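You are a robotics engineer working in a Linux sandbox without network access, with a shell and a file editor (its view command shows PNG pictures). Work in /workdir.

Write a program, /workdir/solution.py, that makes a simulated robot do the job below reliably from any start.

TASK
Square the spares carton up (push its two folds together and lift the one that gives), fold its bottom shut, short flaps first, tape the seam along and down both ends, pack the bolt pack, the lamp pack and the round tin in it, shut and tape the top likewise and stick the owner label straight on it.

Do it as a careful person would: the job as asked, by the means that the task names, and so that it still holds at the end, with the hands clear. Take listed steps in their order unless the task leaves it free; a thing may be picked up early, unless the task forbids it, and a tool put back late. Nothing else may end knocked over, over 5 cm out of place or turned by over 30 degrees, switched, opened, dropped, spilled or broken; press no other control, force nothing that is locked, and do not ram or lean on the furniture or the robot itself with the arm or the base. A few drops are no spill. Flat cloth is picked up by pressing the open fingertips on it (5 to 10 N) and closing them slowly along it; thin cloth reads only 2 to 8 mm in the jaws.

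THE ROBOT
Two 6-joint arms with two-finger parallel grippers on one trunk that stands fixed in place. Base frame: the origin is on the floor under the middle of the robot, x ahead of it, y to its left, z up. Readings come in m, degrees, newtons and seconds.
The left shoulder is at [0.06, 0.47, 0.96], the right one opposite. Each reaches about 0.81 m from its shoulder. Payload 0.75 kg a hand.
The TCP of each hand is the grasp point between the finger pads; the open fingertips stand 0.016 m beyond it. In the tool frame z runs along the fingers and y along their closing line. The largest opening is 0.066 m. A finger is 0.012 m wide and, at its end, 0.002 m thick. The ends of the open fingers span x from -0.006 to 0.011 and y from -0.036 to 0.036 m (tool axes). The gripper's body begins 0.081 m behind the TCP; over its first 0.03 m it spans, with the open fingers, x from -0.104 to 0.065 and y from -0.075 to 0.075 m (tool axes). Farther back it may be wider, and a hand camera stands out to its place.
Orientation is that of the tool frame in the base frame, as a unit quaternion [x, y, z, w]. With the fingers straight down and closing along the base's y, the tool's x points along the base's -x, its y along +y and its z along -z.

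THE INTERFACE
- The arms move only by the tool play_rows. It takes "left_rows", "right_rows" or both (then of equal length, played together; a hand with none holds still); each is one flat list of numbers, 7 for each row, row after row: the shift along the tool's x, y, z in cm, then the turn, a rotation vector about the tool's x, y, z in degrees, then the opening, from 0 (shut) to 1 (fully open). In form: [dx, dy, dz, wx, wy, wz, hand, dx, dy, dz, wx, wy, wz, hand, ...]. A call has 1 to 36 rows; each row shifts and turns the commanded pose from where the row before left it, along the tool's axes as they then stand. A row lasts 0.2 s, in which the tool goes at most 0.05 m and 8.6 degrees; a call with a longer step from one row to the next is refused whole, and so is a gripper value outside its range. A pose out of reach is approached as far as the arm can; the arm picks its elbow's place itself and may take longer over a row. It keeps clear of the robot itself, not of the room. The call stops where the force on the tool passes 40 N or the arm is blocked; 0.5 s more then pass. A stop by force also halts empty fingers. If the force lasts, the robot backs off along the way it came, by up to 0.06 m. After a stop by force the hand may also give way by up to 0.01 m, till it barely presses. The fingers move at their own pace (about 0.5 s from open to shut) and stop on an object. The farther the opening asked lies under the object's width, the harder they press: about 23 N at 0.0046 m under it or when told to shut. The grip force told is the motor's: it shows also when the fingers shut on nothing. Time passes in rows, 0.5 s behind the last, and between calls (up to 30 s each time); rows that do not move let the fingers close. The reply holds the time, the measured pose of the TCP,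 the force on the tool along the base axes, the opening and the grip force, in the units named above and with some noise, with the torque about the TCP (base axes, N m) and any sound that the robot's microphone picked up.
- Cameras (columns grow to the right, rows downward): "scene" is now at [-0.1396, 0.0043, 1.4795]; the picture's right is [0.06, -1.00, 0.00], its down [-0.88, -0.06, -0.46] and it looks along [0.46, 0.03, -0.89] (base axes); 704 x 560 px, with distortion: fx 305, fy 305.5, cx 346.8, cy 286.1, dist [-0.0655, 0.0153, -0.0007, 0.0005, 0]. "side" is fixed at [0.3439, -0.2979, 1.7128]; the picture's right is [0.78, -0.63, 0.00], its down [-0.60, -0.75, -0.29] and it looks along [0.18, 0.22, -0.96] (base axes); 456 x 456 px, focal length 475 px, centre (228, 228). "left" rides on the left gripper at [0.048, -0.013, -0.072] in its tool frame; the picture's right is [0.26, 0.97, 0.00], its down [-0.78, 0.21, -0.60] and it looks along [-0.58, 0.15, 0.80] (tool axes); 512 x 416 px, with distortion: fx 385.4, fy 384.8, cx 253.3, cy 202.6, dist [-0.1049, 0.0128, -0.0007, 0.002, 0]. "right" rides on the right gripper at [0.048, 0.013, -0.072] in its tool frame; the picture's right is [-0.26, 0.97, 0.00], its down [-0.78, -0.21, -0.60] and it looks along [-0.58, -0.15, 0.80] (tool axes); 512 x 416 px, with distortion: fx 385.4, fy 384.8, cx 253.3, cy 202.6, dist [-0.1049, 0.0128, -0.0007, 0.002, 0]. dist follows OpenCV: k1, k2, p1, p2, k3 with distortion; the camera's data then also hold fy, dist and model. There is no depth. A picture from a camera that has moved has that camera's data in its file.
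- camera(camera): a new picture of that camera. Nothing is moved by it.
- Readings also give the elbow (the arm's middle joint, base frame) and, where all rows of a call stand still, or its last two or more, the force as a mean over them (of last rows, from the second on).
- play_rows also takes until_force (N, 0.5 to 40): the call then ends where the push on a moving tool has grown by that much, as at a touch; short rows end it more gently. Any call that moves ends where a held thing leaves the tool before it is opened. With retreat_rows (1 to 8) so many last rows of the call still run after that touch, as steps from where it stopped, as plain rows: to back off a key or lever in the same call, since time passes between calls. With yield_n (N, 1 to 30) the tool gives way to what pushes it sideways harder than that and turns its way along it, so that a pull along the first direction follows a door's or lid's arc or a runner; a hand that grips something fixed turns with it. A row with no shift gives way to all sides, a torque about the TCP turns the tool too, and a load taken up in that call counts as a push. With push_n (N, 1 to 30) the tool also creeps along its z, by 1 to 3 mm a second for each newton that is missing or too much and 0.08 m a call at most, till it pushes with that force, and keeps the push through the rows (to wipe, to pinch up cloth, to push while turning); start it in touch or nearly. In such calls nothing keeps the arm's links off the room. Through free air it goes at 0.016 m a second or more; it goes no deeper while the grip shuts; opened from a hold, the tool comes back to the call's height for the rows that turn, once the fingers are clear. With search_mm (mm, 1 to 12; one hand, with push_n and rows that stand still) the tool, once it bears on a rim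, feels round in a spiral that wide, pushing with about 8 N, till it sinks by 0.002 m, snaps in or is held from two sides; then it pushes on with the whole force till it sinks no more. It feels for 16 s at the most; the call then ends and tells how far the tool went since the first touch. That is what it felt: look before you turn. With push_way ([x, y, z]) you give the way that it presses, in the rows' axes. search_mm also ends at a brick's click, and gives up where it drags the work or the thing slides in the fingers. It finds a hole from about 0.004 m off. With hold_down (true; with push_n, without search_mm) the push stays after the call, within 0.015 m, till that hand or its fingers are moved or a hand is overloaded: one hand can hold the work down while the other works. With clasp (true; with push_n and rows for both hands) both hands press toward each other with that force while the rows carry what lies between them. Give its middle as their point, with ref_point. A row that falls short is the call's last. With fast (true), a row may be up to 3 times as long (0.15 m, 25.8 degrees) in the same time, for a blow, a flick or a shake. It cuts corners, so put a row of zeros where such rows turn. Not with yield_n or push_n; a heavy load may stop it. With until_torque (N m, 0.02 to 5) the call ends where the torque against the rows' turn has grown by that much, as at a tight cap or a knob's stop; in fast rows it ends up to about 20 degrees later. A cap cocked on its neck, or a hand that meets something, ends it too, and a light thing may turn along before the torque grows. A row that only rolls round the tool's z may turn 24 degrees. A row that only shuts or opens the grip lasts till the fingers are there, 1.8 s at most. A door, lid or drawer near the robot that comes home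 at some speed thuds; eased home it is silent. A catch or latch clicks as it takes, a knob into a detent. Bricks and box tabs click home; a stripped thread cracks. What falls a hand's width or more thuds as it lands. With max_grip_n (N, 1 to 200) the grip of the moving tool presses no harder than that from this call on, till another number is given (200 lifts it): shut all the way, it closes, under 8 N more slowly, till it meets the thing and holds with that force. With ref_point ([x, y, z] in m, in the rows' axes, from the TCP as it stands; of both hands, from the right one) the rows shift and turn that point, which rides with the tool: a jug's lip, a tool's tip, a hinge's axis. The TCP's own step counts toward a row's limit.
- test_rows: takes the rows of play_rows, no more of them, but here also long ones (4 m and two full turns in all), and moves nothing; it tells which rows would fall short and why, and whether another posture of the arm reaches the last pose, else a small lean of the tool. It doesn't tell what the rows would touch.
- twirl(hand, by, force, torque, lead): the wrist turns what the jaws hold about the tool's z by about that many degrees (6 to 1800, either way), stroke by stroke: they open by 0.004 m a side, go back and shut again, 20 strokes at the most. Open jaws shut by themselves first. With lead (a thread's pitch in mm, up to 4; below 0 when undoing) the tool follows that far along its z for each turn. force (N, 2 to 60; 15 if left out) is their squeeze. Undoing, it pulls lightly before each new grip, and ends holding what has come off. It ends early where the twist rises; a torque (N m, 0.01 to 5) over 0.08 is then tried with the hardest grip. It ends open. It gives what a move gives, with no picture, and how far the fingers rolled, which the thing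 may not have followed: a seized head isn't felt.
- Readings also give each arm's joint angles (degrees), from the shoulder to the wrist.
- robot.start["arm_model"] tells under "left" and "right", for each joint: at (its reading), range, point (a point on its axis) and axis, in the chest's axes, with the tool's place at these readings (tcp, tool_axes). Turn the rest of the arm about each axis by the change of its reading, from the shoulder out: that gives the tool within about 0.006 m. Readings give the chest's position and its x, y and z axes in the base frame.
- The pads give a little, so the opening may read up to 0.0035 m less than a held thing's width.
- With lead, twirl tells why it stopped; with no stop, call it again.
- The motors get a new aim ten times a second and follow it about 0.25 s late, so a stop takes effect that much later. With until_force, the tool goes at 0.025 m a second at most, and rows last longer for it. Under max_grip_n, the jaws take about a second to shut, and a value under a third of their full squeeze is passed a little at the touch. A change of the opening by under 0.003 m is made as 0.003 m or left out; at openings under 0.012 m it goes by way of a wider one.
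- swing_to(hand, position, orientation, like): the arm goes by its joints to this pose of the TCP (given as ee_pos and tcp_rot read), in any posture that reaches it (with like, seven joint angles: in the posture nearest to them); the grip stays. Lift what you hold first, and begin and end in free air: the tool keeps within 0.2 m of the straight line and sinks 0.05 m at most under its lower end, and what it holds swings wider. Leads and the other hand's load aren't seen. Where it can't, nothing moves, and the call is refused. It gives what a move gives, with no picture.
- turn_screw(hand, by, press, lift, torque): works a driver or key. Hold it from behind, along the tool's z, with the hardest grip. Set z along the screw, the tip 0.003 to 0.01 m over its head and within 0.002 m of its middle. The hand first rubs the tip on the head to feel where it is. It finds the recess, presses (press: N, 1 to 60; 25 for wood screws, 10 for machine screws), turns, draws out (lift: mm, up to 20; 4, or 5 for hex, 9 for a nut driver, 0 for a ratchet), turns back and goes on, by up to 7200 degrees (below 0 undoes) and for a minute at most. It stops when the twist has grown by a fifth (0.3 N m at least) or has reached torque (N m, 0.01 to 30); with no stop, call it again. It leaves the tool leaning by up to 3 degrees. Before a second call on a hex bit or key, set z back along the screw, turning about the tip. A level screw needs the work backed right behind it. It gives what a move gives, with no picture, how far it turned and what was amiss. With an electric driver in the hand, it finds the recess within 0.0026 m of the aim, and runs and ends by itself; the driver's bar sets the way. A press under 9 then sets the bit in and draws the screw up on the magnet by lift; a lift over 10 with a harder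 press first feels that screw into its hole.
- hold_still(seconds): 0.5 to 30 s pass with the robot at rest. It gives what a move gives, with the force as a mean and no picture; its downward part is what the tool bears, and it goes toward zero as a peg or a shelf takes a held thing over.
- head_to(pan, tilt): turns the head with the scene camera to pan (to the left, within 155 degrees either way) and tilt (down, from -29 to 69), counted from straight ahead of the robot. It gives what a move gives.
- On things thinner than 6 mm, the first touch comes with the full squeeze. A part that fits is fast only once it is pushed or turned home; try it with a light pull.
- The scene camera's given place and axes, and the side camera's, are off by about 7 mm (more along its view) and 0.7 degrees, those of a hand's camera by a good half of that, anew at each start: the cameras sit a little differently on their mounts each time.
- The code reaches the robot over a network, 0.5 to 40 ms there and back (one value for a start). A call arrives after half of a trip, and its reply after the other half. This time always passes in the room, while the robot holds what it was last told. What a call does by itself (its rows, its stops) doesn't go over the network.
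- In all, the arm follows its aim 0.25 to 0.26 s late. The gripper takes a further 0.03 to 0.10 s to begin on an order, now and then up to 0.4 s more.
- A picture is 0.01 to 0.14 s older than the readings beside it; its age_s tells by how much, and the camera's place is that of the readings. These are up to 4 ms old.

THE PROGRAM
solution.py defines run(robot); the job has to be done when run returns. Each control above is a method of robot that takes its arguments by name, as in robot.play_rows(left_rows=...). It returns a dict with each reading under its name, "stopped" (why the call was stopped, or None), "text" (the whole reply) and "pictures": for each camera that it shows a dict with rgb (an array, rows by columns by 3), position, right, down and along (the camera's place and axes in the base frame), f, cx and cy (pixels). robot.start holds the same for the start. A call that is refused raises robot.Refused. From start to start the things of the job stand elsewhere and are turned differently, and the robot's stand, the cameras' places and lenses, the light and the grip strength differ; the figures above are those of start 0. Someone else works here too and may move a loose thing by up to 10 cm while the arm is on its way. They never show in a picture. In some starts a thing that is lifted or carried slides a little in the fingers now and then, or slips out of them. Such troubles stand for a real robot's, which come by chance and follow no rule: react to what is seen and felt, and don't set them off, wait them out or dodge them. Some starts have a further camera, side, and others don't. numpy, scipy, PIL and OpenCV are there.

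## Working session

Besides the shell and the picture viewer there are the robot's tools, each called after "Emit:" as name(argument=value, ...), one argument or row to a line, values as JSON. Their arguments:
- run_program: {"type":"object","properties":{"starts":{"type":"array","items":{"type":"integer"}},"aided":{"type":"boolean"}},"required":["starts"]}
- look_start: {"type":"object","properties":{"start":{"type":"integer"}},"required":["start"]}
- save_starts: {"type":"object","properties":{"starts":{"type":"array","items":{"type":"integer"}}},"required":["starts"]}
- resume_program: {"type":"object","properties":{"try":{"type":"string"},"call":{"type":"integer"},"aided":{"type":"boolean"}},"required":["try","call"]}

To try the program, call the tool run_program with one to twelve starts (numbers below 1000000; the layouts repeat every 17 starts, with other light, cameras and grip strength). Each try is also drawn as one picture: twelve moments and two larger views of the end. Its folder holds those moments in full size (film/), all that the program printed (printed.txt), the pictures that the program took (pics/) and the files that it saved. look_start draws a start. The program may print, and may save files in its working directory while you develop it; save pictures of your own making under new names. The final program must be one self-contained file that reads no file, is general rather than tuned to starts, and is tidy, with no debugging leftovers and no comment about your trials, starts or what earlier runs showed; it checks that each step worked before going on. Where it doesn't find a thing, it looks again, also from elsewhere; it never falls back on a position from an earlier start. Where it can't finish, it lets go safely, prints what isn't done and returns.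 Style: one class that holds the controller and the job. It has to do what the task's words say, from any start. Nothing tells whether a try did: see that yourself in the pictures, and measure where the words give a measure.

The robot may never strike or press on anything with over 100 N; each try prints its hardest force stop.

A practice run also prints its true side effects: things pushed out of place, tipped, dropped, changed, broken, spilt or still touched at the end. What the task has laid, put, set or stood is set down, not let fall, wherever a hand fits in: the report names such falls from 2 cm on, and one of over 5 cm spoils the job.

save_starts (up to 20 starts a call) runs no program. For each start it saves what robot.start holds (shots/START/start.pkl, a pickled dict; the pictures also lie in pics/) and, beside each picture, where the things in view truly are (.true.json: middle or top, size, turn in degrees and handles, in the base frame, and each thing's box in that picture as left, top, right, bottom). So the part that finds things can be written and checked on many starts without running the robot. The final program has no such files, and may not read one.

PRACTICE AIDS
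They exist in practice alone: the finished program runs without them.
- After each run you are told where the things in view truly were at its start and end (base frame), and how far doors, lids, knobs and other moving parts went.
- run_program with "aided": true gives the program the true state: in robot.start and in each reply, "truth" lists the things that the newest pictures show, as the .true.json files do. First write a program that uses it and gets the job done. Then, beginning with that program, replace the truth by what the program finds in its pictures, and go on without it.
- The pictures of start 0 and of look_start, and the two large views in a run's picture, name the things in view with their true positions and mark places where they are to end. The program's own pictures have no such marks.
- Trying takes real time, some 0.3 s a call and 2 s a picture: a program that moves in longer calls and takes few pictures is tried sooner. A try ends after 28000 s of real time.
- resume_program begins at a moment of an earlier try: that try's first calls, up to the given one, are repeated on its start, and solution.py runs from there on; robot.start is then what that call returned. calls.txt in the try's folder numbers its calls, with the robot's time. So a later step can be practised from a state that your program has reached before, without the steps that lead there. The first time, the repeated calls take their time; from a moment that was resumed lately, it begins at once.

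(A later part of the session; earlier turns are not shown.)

```bash
cd /workdir && cat src/d_motion.py src/e_see.py src/f_plan.py; ls src
```

```text
class Packer:
    """The controller of both arms, and the job."""

    def __init__(self, robot):
        self.robot = robot
        self.reply = robot.start
        self.head = None
        self.box = None
        self.things = {}
        self.sounds = ''
        self.arm = {}
        for hand in HANDS:
            arm = self.arm[hand] = SimpleNamespace(
                offset=np.zeros(6), shift=np.zeros(3), mount=np.zeros(6), slip=np.zeros(6), push=np.zeros(3),
                load=(0.0, np.zeros(3)), held=np.zeros((0, 3)), nose=np.zeros(3), grip=self.width(hand),
                command=self.reading(hand))
            arm.q = self.joints(hand)

    # -------------------------------------------------------------- the arms

    def reading(self, hand):
        return (np.array(self.reply[hand + '_ee_pos']),
                Rotation.from_quat(self.reply[hand + '_tcp_rot']).as_matrix())

    def width(self, hand):
        return float(self.reply[hand + '_gripper_width'])

    def force(self, hand):
        return np.array(self.reply[hand + '_force'])

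    def read_joints(self, hand):
        """The joint readings, sharpened by the finer reading of the TCP."""
        q = np.delete(np.array(self.reply[hand + '_joint angles'], float), 2)
        p, _, points, axes = chain(hand, q)
        J = np.radians(np.cross(axes, p - points).T)
        return q + J.T @ np.linalg.solve(J @ J.T + 4e-6 * np.eye(3), self.reading(hand)[0] - p)

    def joints(self, hand):
        return self.read_joints(hand) + self.arm[hand].offset

    def placed(self, hand, q):
        p, R = fk(hand, q)
        return p + self.arm[hand].shift, R

    def pose(self, hand):
        """Where the tool truly is."""
        return self.placed(hand, self.joints(hand))

    def aim(self, hand):
        """Where the tool was last sent."""
        return self.placed(hand, self.arm[hand].q)

    def solve(self, hand, p, R, near=None):
        return ik(hand, p - self.arm[hand].shift, R, near)

    def lead(self, hand, q, slip, push):
        """How far the command must lead the joints against friction, weight and a wanted push."""
        p, R, points, axes = chain(hand, q)
        mass, centre = self.arm[hand].load

        def torque(at, force):
            return (np.cross(at - points, force) * axes).sum(1)

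        own = (torque((points[1] + points[2]) / 2, -7.85 * Z) * [1, 1, 0, 0, 0, 0]
               + torque((points[2] + points[3]) / 2, -7.36 * Z) * [1, 1, 1, 0, 0, 0]
               + torque(points[3] + R @ [-0.015, 0, 0.09], -7.36 * Z))
        carried = torque(p + R @ centre, -9.81 * mass * Z)
        return (slip * (FRICTION + LOAD_FRICTION * np.abs(own + carried)) - DROOP * own
                + np.degrees((torque(p + R @ self.arm[hand].nose, push) - carried) / STIFFNESS))

    def rows_for(self, paths):
        """The rows for lists of (joints, opening, push) of equal length, and the step that each row belongs to."""
        rows, steps = {hand: [] for hand in paths}, []
        for k, states in enumerate(zip(*paths.values())):
            moves = {}
            for hand, (q, grip, push) in zip(paths, states):
                arm = self.arm[hand]
                arm.slip, arm.q, arm.push = np.clip(arm.slip + (q - arm.q) / 0.15, -1, 1), q, push
                (p0, R0), arm.command = arm.command, fk(hand, q - arm.offset + self.lead(hand, q, arm.slip, push))
                moves[hand] = (R0, arm.command[0] - p0, turn_of(R0.T @ arm.command[1]), np.clip(grip / JAW, 0, 1))
            parts = 1 + int(max(max(np.linalg.norm(d) / 0.049, np.linalg.norm(w) / 8.5) for _, d, w, _ in moves.values()))
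            steps += [k] * parts
            for hand, (R0, d, w, opening) in moves.items():
                rows[hand] += [[*((R0 @ turned(w * i / parts)).T @ d * 100 / parts), *(w / parts), opening]
                               for i in range(parts)]
        return rows, steps

    def play(self, paths, **options):
        """Plays lists of (joints, opening, push), one list a hand. Returns why it stopped, or None.

        A flap that gives way in the jaws counts with the robot as a lost thing; empty hands go on after that stop."""
        count, self.sounds = max(len(path) for path in paths.values()), ''
        paths = {hand: path + path[-1:] * (count - len(path)) for hand, path in paths.items()}
        for _ in range(6):
            rows, steps = self.rows_for(paths)
            for part in np.array_split(np.arange(len(steps)), -(-len(steps) // 36)):
                self.reply = self.robot.play_rows(
                    **{hand + '_rows': [float(v) for i in part for v in rows[hand][i]] for hand in paths}, **options)
                self.sounds += ' '.join(re.findall('heard: (.*)', self.reply['text']))
                if self.reply['stopped']:
                    break
            stopped, row = self.reply['stopped'], re.search(r'stopped in row (\d+)', self.reply['text'])
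            last = part[min(int(row[1]), len(part)) - 1 if row else -1]
            for hand in paths:
                self.arm[hand].grip = rows[hand][last][6] * JAW
            if stopped:
                self.take_over(paths)
            if 'left the tool' not in str(stopped) or any(len(self.arm[hand].held) for hand in paths):
                break
            paths = {hand: path[steps[last]:] for hand, path in paths.items()}
        return stopped

    def take_over(self, moving):
        """Starts afresh from the measured poses, as the robot does after a stop; a resting hand presses again."""
        for hand, arm in self.arm.items():
            arm.command = self.reading(hand)
            if hand in moving:
                arm.q, arm.slip, arm.push = self.joints(hand), np.zeros(6), np.zeros(3)
        for hand, arm in self.arm.items():
            if hand not in moving:
                rows, _ = self.rows_for({hand: [(arm.q, arm.grip, arm.push)]})
                self.reply = self.robot.play_rows(**{hand + '_rows': np.ravel(rows[hand]).tolist()})

    def plan(self, goals, speed, spin, start=None):
        """Joint paths along straight lines through the waypoints, the hands in step; None if out of reach."""
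        state, paths = {}, {hand: [] for hand in goals}
        for hand in goals:
            arm = self.arm[hand]
            q = arm.q if start is None else start[hand]
            state[hand] = (q, way(*self.placed(hand, q), arm.grip, arm.push))
        for k in range(max(len(ways) for ways in goals.values())):
            legs = {}
            for hand, ways in goals.items():
                a, b = state[hand][1], ways[min(k, len(ways) - 1)]
                legs[hand] = (a, b, turn_of(a.R.T @ b.R))
            count = max(1, int(np.ceil(5 * max(max(np.linalg.norm(b.p - a.p) / speed, np.linalg.norm(w) / spin)
                                               for a, b, w in legs.values()) - 1e-6)))
            for hand, (a, b, w) in legs.items():
                q, grip = state[hand][0], a.grip if b.grip is None else b.grip
                for t in np.arange(1, count + 1) / count:
                    before, q = q, self.solve(hand, a.p + t * (b.p - a.p), a.R @ turned(t * w), q)
                    if margin(q) < 0 or np.abs(q - before).max() > 50:
                        return None
                    paths[hand].append((q, grip, a.push + t * (b.push - a.push)))
                state[hand] = (q, way(b.p, b.R, grip, b.push))
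        return paths

    def move(self, speed=0.15, spin=35.0, options=None, **goals):
        """Moves one hand or both through waypoints. Returns why it stopped, or None."""
        goals = {hand: ways if isinstance(ways, list) else [ways] for hand, ways in goals.items()}
        paths = self.plan(goals, speed, spin)
        if paths is None:
            raise RuntimeError('a pose is out of reach of the ' + ' or '.join(goals) + ' arm')
        return self.play(paths, **(options or {}))

    def swing(self, **goals):
        """Moves by the joints to postures, given as (joints, opening)."""
        return self.play({hand: self.sweep(hand, self.arm[hand].q, q, self.arm[hand].grip if grip is None else grip)
                          for hand, (q, grip) in goals.items()})

    def trim(self, *hands, gain=0.7):
        """In free air: learns from the miss how the robot's command differs from the one kept here."""
        for hand in hands:
            arm = self.arm[hand]
            (p, R), (p0, R0) = fk(hand, self.read_joints(hand)), fk(hand, arm.q - arm.offset)
            arm.command = (arm.command[0] + gain * (p - p0), turned(gain * turn_of(R @ R0.T)) @ arm.command[1])

    def settle(self, *hands, within=0.0012, tries=3):
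        """In free air: corrects the hands until they are where they were sent."""
        for _ in range(tries):
            paths = {}
            for hand in hands:
                arm = self.arm[hand]
                if np.linalg.norm(self.pose(hand)[0] - self.aim(hand)[0]) > within:
                    self.trim(hand)
                    paths[hand] = [(arm.q, arm.grip, arm.push)]
                    arm.q = self.joints(hand)
            if not paths:
                return
            self.play(paths)

    def jaws(self, force=None, **openings):
        """Opens or shuts the jaws where they are."""
        options = {} if force is None else {'max_grip_n': force}
        return self.play({hand: [(self.arm[hand].q, grip, self.arm[hand].push)] * 2
                          for hand, grip in openings.items()}, **options)

    def shifted(self, hand, by, grip=None):
        p, R = self.aim(hand)
        return way(p + by, R, grip)


    def unload(self, hand):
        arm = self.arm[hand]
        arm.load, arm.held, arm.nose = (0.0, np.zeros(3)), np.zeros((0, 3)), np.zeros(3)
    # ----------------------------------------------------------- calibration

    def look(self, camera):
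        """A new picture, with the camera's true place and the robot's own parts masked."""
        view = view_of(self.robot.camera(camera=camera)['pictures'][camera])
        view.camera = camera
        if camera == 'scene':
            self.mask_arms(view)
        else:
            view.read, view.opening = self.read_joints(camera), self.width(camera)
            self.place_camera(view)
            self.mask_arms(view)
        return view

    def camera_pose(self, hand, read):
        p, R = self.placed(hand, read + self.arm[hand].offset)
        c, C = mounted(hand, self.arm[hand].mount)
        return p + R @ c, R @ C

    def place_camera(self, view):
        view.p, view.R = self.camera_pose(view.camera, view.read)

    def arm_parts(self, hand, q, opening):
        """The arm as convex bodies, the fingers first."""
        p, R, points, axes = chain(hand, q)
        p, points = p + self.arm[hand].shift, points + self.arm[hand].shift
        parts = [p + corners @ R.T for corners in (*finger_points(opening), *HAND_BLOCKS)]
        for a, b in ((points[3], points[2]), (points[2], points[1])):
            axes = frame(b - a, y=rz(SIDE[hand] * q[0]) @ Y)
            parts.append(a + block((-0.04, 0.04), (-0.04, 0.04), (-0.03, np.linalg.norm(b - a) + 0.03)) @ axes.T)
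        return parts

    def mask_arms(self, view):
        if view.camera == 'scene' and self.head is not None:
            view.p, view.R = self.head
        for hand in HANDS:
            parts = self.arm_parts(hand, self.joints(hand), self.width(hand))
            own = hand == view.camera
            for corners in parts[:2] if own else parts:
                grow = (30 if self.head is None else 9) if own else 2 if view.camera == 'scene' else 6
                view.free &= 1 - outline_mask(view, corners, grow)

    def park(self, *hands):
        self.swing(**{hand: (PARKED, None) for hand in hands})
        self.trim(*hands, gain=0.5)

    def survey(self):
        """Looks the table over with both hands, and works out where the hands and cameras truly are."""
        self.reply = self.robot.head_to(pan=0, tilt=50)
        self.park(*HANDS)
        scene, views = self.look('scene'), []
        for q in SURVEY:
            self.swing(left=(q, JAW), right=(q, JAW))
            self.trim(*HANDS, gain=0.3)
            views += [self.look(hand) for hand in HANDS]
        self.park(*HANDS)
        self.calibrate_arms(views)
        self.calibrate_head(scene, views)
        return scene, views

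    def calibrate_arms(self, views):
        first, second, ray1, ray2 = table_matches(views)
        spread = np.tile([1, 0.5, 0.5, 3, 3, 3, 0.005, 0.005, 0.005, 0.3, 0.3, 0.3, 0.001, 0.001, 0.002], 2)
        aims = {hand: self.arm[hand].q - self.arm[hand].offset for hand in HANDS}

        def misfit(x):
            for hand, values in zip(HANDS, np.split(x * spread, 2)):
                self.arm[hand].offset, self.arm[hand].mount, self.arm[hand].shift = np.split(values, [6, 12])
            p, R = (np.array(a) for a in zip(*(self.camera_pose(view.camera, view.read) for view in views)))

            def spot(k, ray):
                d = np.einsum('nij,nj->ni', R[k], ray)
                return (p[k] + d * ((TABLE - p[k, 2]) / d[:, 2])[:, None])[:, :2]

            return np.concatenate([(spot(first, ray1) - spot(second, ray2)).ravel() / 0.002, x])

        x = np.zeros(len(spread))
        for scale in (10.0, 0.5):
            x = least_squares(misfit, x, loss='soft_l1', f_scale=scale, max_nfev=12).x
        miss = 0.002 * np.median(np.abs(misfit(x)))
        if miss > 0.0015:
            raise RuntimeError('the hand cameras disagree about the table')
        for hand in HANDS:
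            self.arm[hand].q = aims[hand] + self.arm[hand].offset
        for view in views:
            self.place_camera(view)
        return miss, len(first)

    def calibrate_head(self, scene, views):
        """Fits the scene camera to the table as the hand cameras saw it."""
        step, half = 0.002, 22
        grid = level_grid(0.12, 1.05, -0.75, 0.75, TABLE, step)
        textures, seen = (np.sum(a, 0, dtype=np.float32) for a in zip(*(grain(v, grid, 1.4, 10) for v in views)))
        known = textures / np.maximum(seen, 1)
        p, R = scene.p, scene.R
        spread = np.array([0.008, 0.008, 0.008, 0.7, 0.7, 0.7])
        for reach in (22, 3):
            texture, bare = grain(scene, grid, 0.8, 10)
            spots, pixels = [], []
            edge = half + reach
            for i in range(edge, grid.shape[0] - edge, 18):
                for j in range(edge, grid.shape[1] - edge, 18):
                    patch = np.s_[i - half:i + half + 1, j - half:j + half + 1]
                    if ((seen[patch] > 0) & (bare[patch] > 0)).mean() < 0.85:
                        continue
                    score = cv2.matchTemplate(texture[i - edge:i + edge + 1, j - edge:j + edge + 1], known[patch],
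                                              cv2.TM_CCOEFF_NORMED)
                    a, b = np.unravel_index(score.argmax(), score.shape)
                    if score[a, b] > 0.55 and 0 < min(a, b) and max(a, b) < 2 * reach:
                        shift = np.array([a + peak(*score[a - 1:a + 2, b]), b + peak(*score[a, b - 1:b + 2]), reach])
                        spots.append(grid[i, j])
                        pixels.append(project(scene, grid[i, j] - step * (shift - reach)))
            if len(spots) < 20:
                raise RuntimeError('the scene camera does not show enough of the table')
            spots, pixels = np.array(spots), np.array(pixels)

            def misfit(x, keep):
                scene.p, scene.R = p + (x * spread)[:3], turned((x * spread)[3:]) @ R
                return np.concatenate([(project(scene, spots[keep]) - pixels[keep]).ravel() / 0.3, x])

            x, keep, every = np.zeros(6), np.ones(len(spots), bool), slice(None)
            for limit in (4.0, 1.5, 1.0):
                x = least_squares(misfit, x, loss='soft_l1', f_scale=0.7, args=(keep,), max_nfev=30).x
                miss = np.linalg.norm(misfit(x, every)[:-6].reshape(-1, 2), axis=1)
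                keep = miss < max(limit, np.median(miss))
        self.head = (scene.p, scene.R)
        return x * spread, keep.sum(), len(keep), np.median(miss) * 0.3


    # --------------------------------------------------------- keeping clear

    def links(self, hand, q):
        """Points along the forearm and the upper arm."""
        points = chain(hand, q)[2] + self.arm[hand].shift
        return np.vstack([np.linspace(points[3], points[2], 10), np.linspace(points[2], points[1], 8)[:5]])

    def room(self, hand, q, opening, bodies):
        """How far the arm in this posture, with what it holds, stays from the bodies."""
        p, R = self.placed(hand, q)
        points = p + np.vstack([hand_skin(opening), self.arm[hand].held]) @ R.T
        return min(gap(points, bodies), gap(self.links(hand, q), bodies) - 0.04)

    def other_arm(self, hand):
        other = HANDS[hand == 'left']
        arm = self.arm[other]
        p, R = self.placed(other, arm.q)
        shapes = [*finger_points(arm.grip), *HAND_BLOCKS] + [arm.held] * (len(arm.held) > 0)
        bodies = [body(p + R @ (c.min(0) + c.max(0)) / 2, R, np.ptp(c, axis=0)) for c in shapes]
        joints = chain(other, arm.q)[2]
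        return bodies + [body((a + b) / 2, frame(b - a, y=rz(SIDE[other] * arm.q[0]) @ Y), (0.08, 0.08, 0.36))
                         for a, b in ((joints[1], joints[2]), (joints[2], joints[3]))]

    def around(self, *but):
        """All that stands on the table, but for the things named."""
        bodies = [thing for name, thing in self.things.items() if name not in but]
        return bodies if 'carton' in but else bodies + panels(self.box)

    def eased(self, hand, w):
        """The waypoint, leant about the fingertips toward the shoulder as far as the arm's reach demands."""
        tip = w.p + TIP * w.R[:, 2]
        axis = unit(np.cross(w.R[:, 2], tip - SHOULDER[hand]))
        for lean in range(0, 60, 2):
            R = turned(lean * axis) @ w.R
            if np.linalg.norm(tip - (TIP + HAND) * R[:, 2] - SHOULDER[hand]) < 0.595:
                break
        return tip_way(tip, R, w.grip, w.push)

    def follow(self, hand, ways):
        """The postures in which the arm can go straight through all the waypoints, or None."""
        first = self.solve(hand, ways[0].p, ways[0].R)
        for q in () if first is None else sorted((first, flipped(first)), key=lambda q: abs(q[3]) - 60 * (q[4] > 0)):
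            postures, fine = [], True
            for a, b in zip(ways[:1] + ways, ways):
                turn = turn_of(a.R.T @ b.R)
                count = 1 + int(max(np.linalg.norm(b.p - a.p) / 0.03, np.linalg.norm(turn) / 10))
                for t in np.arange(1, count + 1) / count:
                    if fine:
                        before, q = q, self.solve(hand, a.p + t * (b.p - a.p), a.R @ turned(t * turn), q)
                        fine = margin(q) > 5 and abs(q[4]) > 10 and np.abs(q - before).max() < 45
                postures.append(q)
            if fine:
                return postures
        return None

    def choose(self, hand, options, bodies, enough=0.015):
        """Of (cost, waypoints, value) options: the value of the cheapest one in reach with enough room."""
        best = (-np.inf, None)
        for cost, ways, value in sorted(options, key=lambda option: option[0]):
            score = enough - cost
            if score <= best[0]:
                break
            postures = self.follow(hand, ways)
            for q, w in zip(postures or (), ways):
                if score > best[0]:
                    score = min(score, self.room(hand, q, w.grip or 0.0, bodies) - cost)
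            if postures and score > best[0]:
                best = (score, value, cost)
        if best[1] is None:
            raise RuntimeError(f'the {hand} arm does not reach the work')
        self.note(f'chose {hand} room {best[0] + best[2]:.4f} cost {best[2]:.4f}', None)
        return best[1]

    def sweep(self, hand, q0, q1, grip):
        """A path that moves all joints evenly, but for the wrist's rolls, which rest while it straightens."""
        if q0[4] * q1[4] < 0 and np.abs(q1 - q0)[[3, 5]].max() > 1:
            a, b = (q0 + (q1 - q0) * np.clip((q0[4] - bend) / (q0[4] - q1[4]), 0, 1)
                    for bend in np.sign(q0[4]) * np.array([14, -14]))
            a[[3, 5]] = b[[3, 5]] = (a + b)[[3, 5]] / 2
            return self.sweep(hand, q0, a, grip) + self.sweep(hand, a, b, grip) + self.sweep(hand, b, q1, grip)
        poses = [fk(hand, q0 + t * (q1 - q0)) for t in np.linspace(0, 1, 9)]
        count = 1 + int(8 * max(max(np.linalg.norm(b[0] - a[0]) / 0.04, np.linalg.norm(turn_of(a[1].T @ b[1])) / 8)
                                for a, b in zip(poses, poses[1:])))
        count = max(count, int(np.abs(q1 - q0).max() / 12))
        return [(q0 + (q1 - q0) * k / count, grip, np.zeros(3)) for k in range(1, count + 1)]

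    def route(self, hand, goal, grip, bodies):
        """A path through free air to a posture, on which a load's weight does not turn it in the jaws."""
        start, (mass, centre) = self.arm[hand].q, self.arm[hand].load
        need = min(0.025, *(self.room(hand, q, grip, bodies) - 0.003 for q in (start, goal)))

        def raised(q, by):
            p, R = self.placed(hand, q)
            return self.solve(hand, p + by * (Z + 0.3 * unit((SHOULDER[hand] - p) * [1, 1, 0])), R, q)

        detours = [[]]
        for by in (0.05, 0.1, 0.16, 0.24):
            detours += [[raised(goal, by)], [raised(start, by)], [raised(start, by), raised(goal, by)]]
        detours += [[PARKED], [STRETCHED]] + [[raised(start, by), PARKED, raised(goal, by)] for by in (0.05, 0.1, 0.16)]
        chance = np.random.default_rng(0)
        detours += [[q + chance.normal(0, 18, 6) for q in (start, goal)] for _ in range(150)]
        for detour in detours:
            if all(margin(q) > 0 for q in detour):
                stops = [start, *detour, goal]
                path = [step for a, b in zip(stops, stops[1:]) for step in self.sweep(hand, a, b, grip)]
                postures = [start] + [step[0] for step in path]
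                postures += [(a + b) / 2 for a, b in zip(postures, postures[1:])]
                if (all(9.81 * mass * abs(np.cross(centre, fk(hand, q)[1][2])[1]) < 0.18 for q in postures)
                        and all(self.room(hand, q, grip, bodies) >= need for q in postures)):
                    return path
        raise RuntimeError(f'the {hand} arm finds no free way')

    def travel(self, but=(), **goals):
        """Takes the hands through free air to the first of the waypoints ahead of them; for None, parks them."""
        starts, paths = {hand: self.arm[hand].q for hand in goals}, {}
        try:
            for hand, ways in goals.items():
                postures = [PARKED] if ways is None else self.follow(hand, ways)
                if postures is None:
                    raise RuntimeError(f'a pose is out of reach of the {hand} arm')
                q, grip = postures[0], self.arm[hand].grip if ways is None or ways[0].grip is None else ways[0].grip
                paths[hand] = self.route(hand, q, grip, [*FURNITURE, *self.around(*but), *self.other_arm(hand)])
                self.arm[hand].q = q
            apart = True
            for k in range(max(map(len, paths.values())) if len(paths) == 2 else 0):
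                (q, grip, _), (self.arm['right'].q, _, _) = (paths[h][min(k, len(paths[h]) - 1)] for h in HANDS)
                apart = apart and self.room('left', q, grip, self.other_arm('left')) > 0.01
        finally:
            for hand, q in starts.items():
                self.arm[hand].q = q
        for group in [paths] if apart else [{hand: path} for hand, path in paths.items()]:
            if self.play(group):
                raise RuntimeError('an arm met something on its way')
            self.trim(*group, gain=0.4)
a_geom.py
b_camera.py
c_world.py
c_xfind.py
d_motion.py
e_see.py
f_plan.py
h_square.py
i_fold.py
j_tape.py
k_pack.py
l_label.py
```

```bash
cd /workdir && cat src/h_square.py src/i_fold.py
```

```text
    # ------------------------------------------------- squaring the carton up

    def on_table(self, spot, R, grip, toward, lift=0.0, push=(0, 0, 0)):
        """The waypoint with the fingertips on the table and their foremost low corner at a spot."""
        tips = np.vstack([finger[:4] for finger in finger_points(grip)]) @ R.T
        return way(spot - toward * (tips @ toward).max() + (lift - tips[:, 2].min()) * Z, R, grip, push)

    def stop_pose(self, fold, yaw, aside):
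        """How the left hand can bear on the lower layer of the left fold: its axes, and where along the fold."""
        Q, options, points = rz(yaw), [], hand_skin(0.0)
        for roll, lean, back in itertools.product(range(0, 360, 15), range(20, 36, 3), range(-10, 41, 10)):
            R = ry(-back) @ rx(-lean) @ rz(roll) @ frame(-Z, Y)
            edges = np.vstack([finger[:8] for finger in finger_points(0.0)]) @ R.T
            foremost = edges[edges[:, 1].argmin()]
            height = foremost[2] - edges[:, 2].min()
            if 0.0015 < height < 0.0044:
                beyond = (points @ R.T - foremost)[points[:, 2] < -0.02]
                more = 98 - np.degrees(np.arctan2(beyond[:, 2], -beyond[:, 1])).min()
                for along in (0.0, -0.012, -0.022, 0.012):
                    first = self.on_table(fold + Q @ [along, 0.008, 0], Q @ R, 0.0, -Q[:, 1])
                    last = self.on_table(aside + along * X, rx(-more) @ R, 0.0, -Y, 0.03)
                    ways = [moved(first, 0.09 * Z), first, self.on_table(aside + along * X, R, 0.0, -Y), last]
                    cost = 0.1 * abs(along) + 1e-4 * more + 2 * abs(height - 0.003)
                    options.append((cost, ways, (ways, R, more, along)))
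        return self.choose('left', options, [FURNITURE[1], *self.around('carton')])

    def pusher_pose(self, fold, yaw, along):
        """How the right hand's two fingers can bear on the top edge of the right fold."""
        Q, options = rz(yaw), []
        for side, lean, grip, shift in itertools.product((1, -1), (6, 0), (0.046, 0.03), (0.0, 0.008, -0.008)):
            at = np.clip(along + shift, grip / 2 - 0.042, 0.042 - grip / 2)
            R = rx(lean) @ frame(-Z, x=-side * Y)
            cost = 3e-4 * (6 - lean) + 0.002 * (side < 0) + 0.15 * (0.046 - grip) + 0.3 * abs(at - along)
            options.append((cost, [self.on_table(fold + Q @ [at, -LONG - SHORT - 0.012, 0], Q @ R, grip, Q[:, 1])],
                            (R, grip, at)))
        return self.choose('right', options, self.around('carton'), 0.008)

    def feel_table(self, **poses):
        """Sets the fingertips on the table and corrects the arms' height by what they read there."""
        self.move(speed=0.02, **{hand: way(w.p - 0.0025 * Z, w.R, w.grip) for hand, w in poses.items()})
        for hand, w in poses.items():
            arm, (p, R) = self.arm[hand], self.pose(hand)
            high = p[2] + (np.vstack(finger_points(self.width(hand))) @ R[2]).min() - TABLE
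            arm.shift, arm.mount = arm.shift - high * Z, arm.mount - high * np.eye(6)[2]

    def square_up(self, force):
        """Pushes the two folds together, lifts the right one and brings the walls upright."""
        fold = self.box.p + self.box.R @ [(LONG + SHORT * cos(self.box.skew)) / 2, 0, 0]
        fold[2], yaw = TABLE, heading(self.box.R[:, 2])
        aside = np.array([self.depth, 0.05, TABLE])
        ways, stop, more, along = self.stop_pose(fold, yaw, aside)
        pusher, grip, at = self.pusher_pose(fold, yaw, along)
        sides = np.vstack(finger_points(grip)) @ pusher.T
        low, high = (rim[rim[:, 1].argmax()] * [0, 1, 1] for rim in (sides[:4], sides[4:8]))

        def hands(skew, push, shifted=0.0, leant=0.0, back=0.0, down=0.0):
            Q, spot = rz(yaw * (1 - shifted)), fold + shifted * (aside - fold) + back * Y
            left = self.on_table(spot + Q @ [along, 0.002 * sin(skew), 0], Q @ rx(-more * leant) @ stop, 0.0, -Q[:, 1],
                                 0.03 * leant + 0.003 * (down == 0), Q @ [0, -0.85 * push, -down])
            edge = [at, -LONG - SHORT * cos(skew) - 0.002 * sin(skew), 2 * BOARD + SHORT * sin(skew)]
            touch = low + unit(high - low) * np.interp(skew, (10, 40), (0.009, 0.012))
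            return left, way(spot + Q @ (edge - touch), Q @ pusher, grip, Q @ [0, push, 0])

        def go(steps, speed):
            left, right = zip(*steps)
            return self.move(left=list(left), right=list(right), speed=speed)

        Q = rz(yaw)
        beside = {'left': self.on_table(fold + Q @ [along, 0.008, 0], Q @ stop, 0.0, -Q[:, 1]),
                  'right': self.on_table(fold + Q @ [at, -LONG - SHORT - 0.012, 0], Q @ pusher, grip, Q[:, 1])}
        self.travel(left=ways, right=[moved(beside['right'], 0.09 * Z), beside['right']])
        self.move(speed=0.08, **{hand: way(w.p + 0.016 * Z, w.R) for hand, w in beside.items()})
        self.settle(*HANDS)
        self.feel_table(**beside)
        self.move(speed=0.02, **{hand: way(w.p + 0.003 * Z, w.R) for hand, w in beside.items()})
        go([hands(2, 0), hands(2, 0, down=4)] + [hands(2, f, down=4) for f in np.linspace(4, force, 5)], 0.02)
        self.note('pushed')
        go([hands(a, force, down=4) for a in (6, 10)], 0.015)
        self.note('gave')
        go([hands(a, np.interp(a, (10, 16, 25, 40, 55), (force, 12, 8, 5, 3)), down=4) for a in range(13, 56, 3)], 0.06)
        self.note('55')
        go([hands(55, 2), hands(55, 2, 1), hands(60, 2, 1, 0.3)], 0.06)
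        self.note('moved')
        go([hands(a, 2, 1, min(1.0, (a - 50) / 30)) for a in range(65, 91, 5)], 0.07)
        self.note('square')
        go([hands(a, 1, 1, np.clip((a - 50) / 30, 0, 1), 0.07 * min(1.0, (90 - a) / 50)) for a in range(85, 29, -5)], 0.07)
        self.note('released')
        self.box = lying(aside + 0.07 * Y, 0.0, 28.0)
        self.move(left=self.shifted('left', [0, 0.01, 0.1]),
                  right=[self.shifted('right', [0, -0.025, 0.02]), self.shifted('right', [0, -0.03, 0.1])])

    def flap_grip(self, box, k, fold, slant, side, grip=None, depth=0.03):
        """The waypoint that holds upper flap k by its edge, the hand slanted in the flap's plane."""
        w = flap(box, k, fold)
        R = frame(w.along * sin(slant) - w.reach * cos(slant), y=side * w.face)
        return tip_way(w.hinge + w.reach * (FLAP - depth), R, grip)

    def stand_up(self):
        """Takes the lying tube by its upper bottom flap and stands it on end, bottom up."""
        box = carton(self.box.p, self.box.R @ rx(180), 180 - self.box.skew)
        hinge = wall(box, 3).hinge
        offset = box.R[:, 0] * ((box.p - hinge) @ box.R[:, 0] - 0.01)
        hinge, yaw = hinge + offset, heading(-box.R[:, 2])
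        goal = np.array([self.depth + 0.055, -0.05, TABLE + FLAP + HIGH + 0.001])
        options = []
        for side, slant, bend in itertools.product((1, -1), (22, 30, 38), (35, 42, 50)):
            hold = moved(self.flap_grip(box, 3, -bend, slant, side, JAW, 0.036), offset)
            under = moved(hold, -min(0.038, hold.p[2] - TABLE - 0.05) * Z)

            def carried(to, tilt):
                turn = ry(tilt) @ rz(-yaw)
                return way(to + turn @ (hold.p - hinge), turn @ hold.R)

            ways = [moved(under, 0.045 * box.R[:, 2] + 0.06 * Z), moved(under, 0.045 * box.R[:, 2]), under, hold,
                    carried(hinge + 0.1 * Z, 10), carried(goal + [-0.12, 0, 0.055], 90 - bend),
                    carried(goal + [-0.05, 0, 0.022], 90 - bend), carried(goal, 90 - bend)]
            options.append((1e-4 * (slant - 22) + 3e-4 * (bend - 35), ways, ways))
        ways = self.choose('right', options, [FURNITURE[1], *self.around('carton')])
        self.travel(right=ways)
        self.move(right=ways[1], speed=0.1)
        self.settle('right')
        self.move(right=ways[2:4], speed=0.06)
        self.note('scooped')
        self.jaws(right=0.0)
        self.note('pinched')
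        self.move(right=ways[4:6], speed=0.1)
        self.note('hangs', ['scene'])
        self.move(right=ways[6:], speed=0.06)
        self.note('stands')
        self.jaws(right=0.04)
        self.move(right=moved(ways[-1], -0.06 * ways[-1].R[:, 2]))
        self.box = carton([self.depth, -0.04, TABLE + FLAP + HIGH / 2], rz(90), 135)

    def pinch(self, box, hold, fold=0.0):
        """The waypoint of a hand that pinches an upper flap, given as (flap, place along it, slant, side)."""
        k, along, slant, side = hold
        return moved(self.flap_grip(box, k, fold, slant, side, 0.0, 0.033), along * wall(box, k).along)

    def lead_by_flaps(self, places, stages):
        """Pinches two opposite flaps, given as (flap, place along it, slants), and leads the carton through stages."""
        box, holds, ways = self.box, {}, {}
        path = [box, *(carton(stage.p + 0.007 * Z, stage.R, stage.skew) for stage in (box, *stages)), stages[-1]]
        for hand, (k, along, slants, sides) in places.items():
            options = []
            for side, slant, bend in itertools.product(sides, slants, (0, 10)):
                held = [self.pinch(stage, (k, along, slant, side), -bend) for stage in path]
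                held = [self.eased(hand, moved(held[0], 0.055 * Z, JAW)), moved(held[0], 0, JAW), *held[1:]]
                cost = 1e-4 * (abs(slant) + 3 * bend)
                options.append((cost, held, (held, (k, along, slant, side))))
            ways[hand], holds[hand] = self.choose(hand, options, [])
        self.travel(**ways)
        self.settle(*HANDS, within=0.003)
        self.move(speed=0.08, **{hand: w[1] for hand, w in ways.items()})
        self.jaws(left=0.0, right=0.0)
        self.note('pinched')
        self.move(speed=0.08, **{hand: w[2:] for hand, w in ways.items()})
        self.box = carton(stages[-1].p, stages[-1].R, stages[-1].skew, box.flaps)
        return holds

    def let_go(self, *hands):
        """Opens the jaws and draws them off a flap."""
        self.jaws(**{hand: 0.04 for hand in hands})
        self.move(**{hand: self.eased(hand, self.shifted(hand, 0.055 * unit(Z - self.aim(hand)[1][:, 2])))
                     for hand in hands})

    def true_up(self):
        """Bends the corners past square, so that they stay square."""
        slants = range(-24, 25, 8)
        self.lead_by_flaps({'left': (0, 0.0, slants, (1, -1)), 'right': (2, 0.0, slants, (1, -1))},
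                           [carton([self.depth - 0.01, -0.015, self.box.p[2]], rz(90), skew) for skew in (90, 28, 90)])
        self.let_go(*HANDS)

    def turn_carton(self, x, y, yaw):
        return self.lead_by_flaps({'left': (3, 0.082, (-45, -30, -15), (1, -1)), 'right': (1, 0.075, (0,), (-1,))},
                                  [carton([x, y, self.box.p[2]], rz(yaw))])

    # ------------------------------------------------------ folding the flaps

    def flap_push(self, k, fold, R, grip, radius, aside=0.0, force=0.0):
        """The waypoint at which the fingers bear on the outside of upper flap k, a tip so far from its crease."""
        w = flap(self.box, k, fold)
        radius -= abs(R[:, 1] @ w.reach) * grip / 2
        points = (finger_skin(grip) - TIP * Z) @ R.T
        over = points[(0.02 < points @ w.reach + radius) & (points @ w.reach + radius < FLAP)]
        spot = w.hinge + w.reach * radius + w.along * aside + w.face * (BOARD / 2 - (over @ w.face).min())
        return tip_way(spot, R, grip, -force * w.face)

    def fold_short_flaps(self):
        """Folds both short flaps past level, each hand pushing against the other."""
        ways = {}
        for hand, k in (('left', 0), ('right', 2)):
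            out, arc = wall(self.box, k).out, []
            for fold in (-15, 0, 15, 30, 50, 70, 90, 110, 126):
                lean = np.interp(fold, (0, 90, 130), (32, 15, 6))
                R = frame(-Z * cos(lean) - out * sin(lean), x=-out)
                arc.append(self.flap_push(k, fold, R, 0.056, 0.056, force=2.0 * (fold > 0)))
            ways[hand] = [self.eased(hand, moved(arc[0], 0.05 * Z))] + arc
        self.travel(**ways)
        self.settle(*HANDS, within=0.003)
        self.move(speed=0.06, **{hand: w[1:] for hand, w in ways.items()})
        self.note('folded')
        self.move(speed=0.1, **{hand: [moved(back, 0) for back in w[-2:3:-1]] for hand, w in ways.items()})
        self.box.flaps[0, [0, 2]] = 62

    def astride(self, hold, lean, grip, inside, height, push=(0, 0, 0)):
        """The waypoint of a hand astride an upper flap, by the place of the outer fingertip from the crease."""
        k, along, slant, side = hold
        w = flap(self.box, k, lean)
        R = frame(w.along * sin(slant) - w.reach * cos(slant), y=side * w.face)
        spot = w.hinge + along * w.along - inside * w.out + height * Z - w.face * grip / 2
        low = min((R @ [x, 0, 0] for x in (-0.002, 0.009)), key=lambda corner: corner[2])
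        return tip_way(spot - low, R, grip, push)

    def outer_push(self, hold, fold, lean, grip, force, radius=0.06):
        """The waypoint at which the outer finger of a hand astride a flap pushes it in."""
        return self.astride(hold, lean, grip, radius * sin(fold) - 0.002 * cos(fold),
                            radius * cos(fold) + 0.002 * sin(fold), -force * flap(self.box, hold[0], fold).face)

    def crease_left_flap(self):
        """Squeezes the left short flap against its wall, so that it springs back no higher than level."""
        options = []
        for side, slant, along in itertools.product((1, -1), (8, 12, 16), (0.008, 0.016, 0.024)):
            hold = (0, -side * along, -side * slant, side)
            ways = [self.astride(hold, lean, JAW, -0.02, height)
                    for lean, height in ((-12, 0.1), (-5, 0.03), (0, 0.0), (0, -0.028))]
            options.append((1e-4 * slant, ways, (ways, hold)))
        ways, hold = self.choose('left', options, panels(self.box)[5:8:2], 0.01)
        self.travel(right=None, left=ways)
        self.settle('left', within=0.003)
        self.move(speed=0.07, left=ways[1:] + [self.astride(hold, 0, grip, -0.002 - 4 * grip ** 2, -0.028)
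                                               for grip in np.linspace(0.06, 0.0, 9)])
        self.jaws(left=0.0)
        self.note('squeezed')
        self.move(speed=0.08, left=[self.astride(hold, 0, grip, -0.006, -0.028) for grip in (0.02, 0.035, 0.05)]
                  + [moved(w, 0, 0.05) for w in ways[2::-1]])
        self.box.flaps[0, 0] = 90

    def fold_over_edge(self, hand, k, along):
        """Folds a long flap with the inner finger of the open hand; the outer one ends on the wall, as a stop."""
        w, options = flap(self.box, k, -34), []
        for side, slant in itertools.product((1, -1), range(-36, 37, 9)):
            R = frame(w.along * sin(slant) - w.reach * cos(slant), y=side * w.face)
            arc = [self.flap_push(k, fold, R, JAW, np.interp(fold, (30, 50, 90), (0.07, 0.057, 0.054)), along, 6 * (fold > 0))
                   for fold in (-12, 0, 15, 30, 50, 62, 75, 90)]
            ways = [moved(arc[0], 0.03 * Z)] + arc
            options.append((1e-4 * abs(slant), ways, ways))
        ways = self.choose(hand, options, self.other_arm(hand) + self.around('carton'))
        self.travel(**{hand: ways})
        self.settle(hand, within=0.003)
        self.move(speed=0.06, **{hand: ways[1:5]}); self.note('30')
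        self.move(speed=0.06, **{hand: ways[5:7]}); self.note('60')
        self.move(speed=0.06, **{hand: ways[7:] + [way(ways[-1].p, ways[-1].R, push=-8 * Z)]})
        self.box.flaps[0, k] = 90
        self.note('folded')
        return ways

    def fold_long_flaps(self, left, right):
        """With both long flaps pinched: folds them over the short ones, and leaves a left finger on each."""
        self.let_go('left')
        self.jaws(right=0.026)
        self.move(speed=0.05, right=[self.astride(right, 0, 0.026, -0.004, height) for height in (0.05, -0.01)])
        self.box.flaps[0, 2] = 90
        self.note('held')
        first = self.fold_over_edge('left', 3, -0.06)
        self.move(right=self.eased('right', self.astride(right, 0, 0.026, -0.012, 0.11)))
        second = self.fold_over_edge('right', 1, 0.06)
        self.move(speed=0.08, left=[moved(w, 0) for w in first[-2:3:-1]])
        self.box.flaps[0, 3] = 45
        hold = (3, 0.03, -42, 1)
        ways = [self.outer_push(hold, fold, 0, 0.055, max(0, fold - 45) / 7.5, 0.06) for fold in (30, 45, 60, 75, 90)]
        self.travel(left=[moved(ways[0], 0.03 * Z)] + ways)
        self.move(speed=0.06, left=ways + [way(ways[-1].p, ways[-1].R, push=-15 * Z)])
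        self.box.flaps[0] = 90
        self.note('astride')
        self.move(right=moved(second[3], 0))
```

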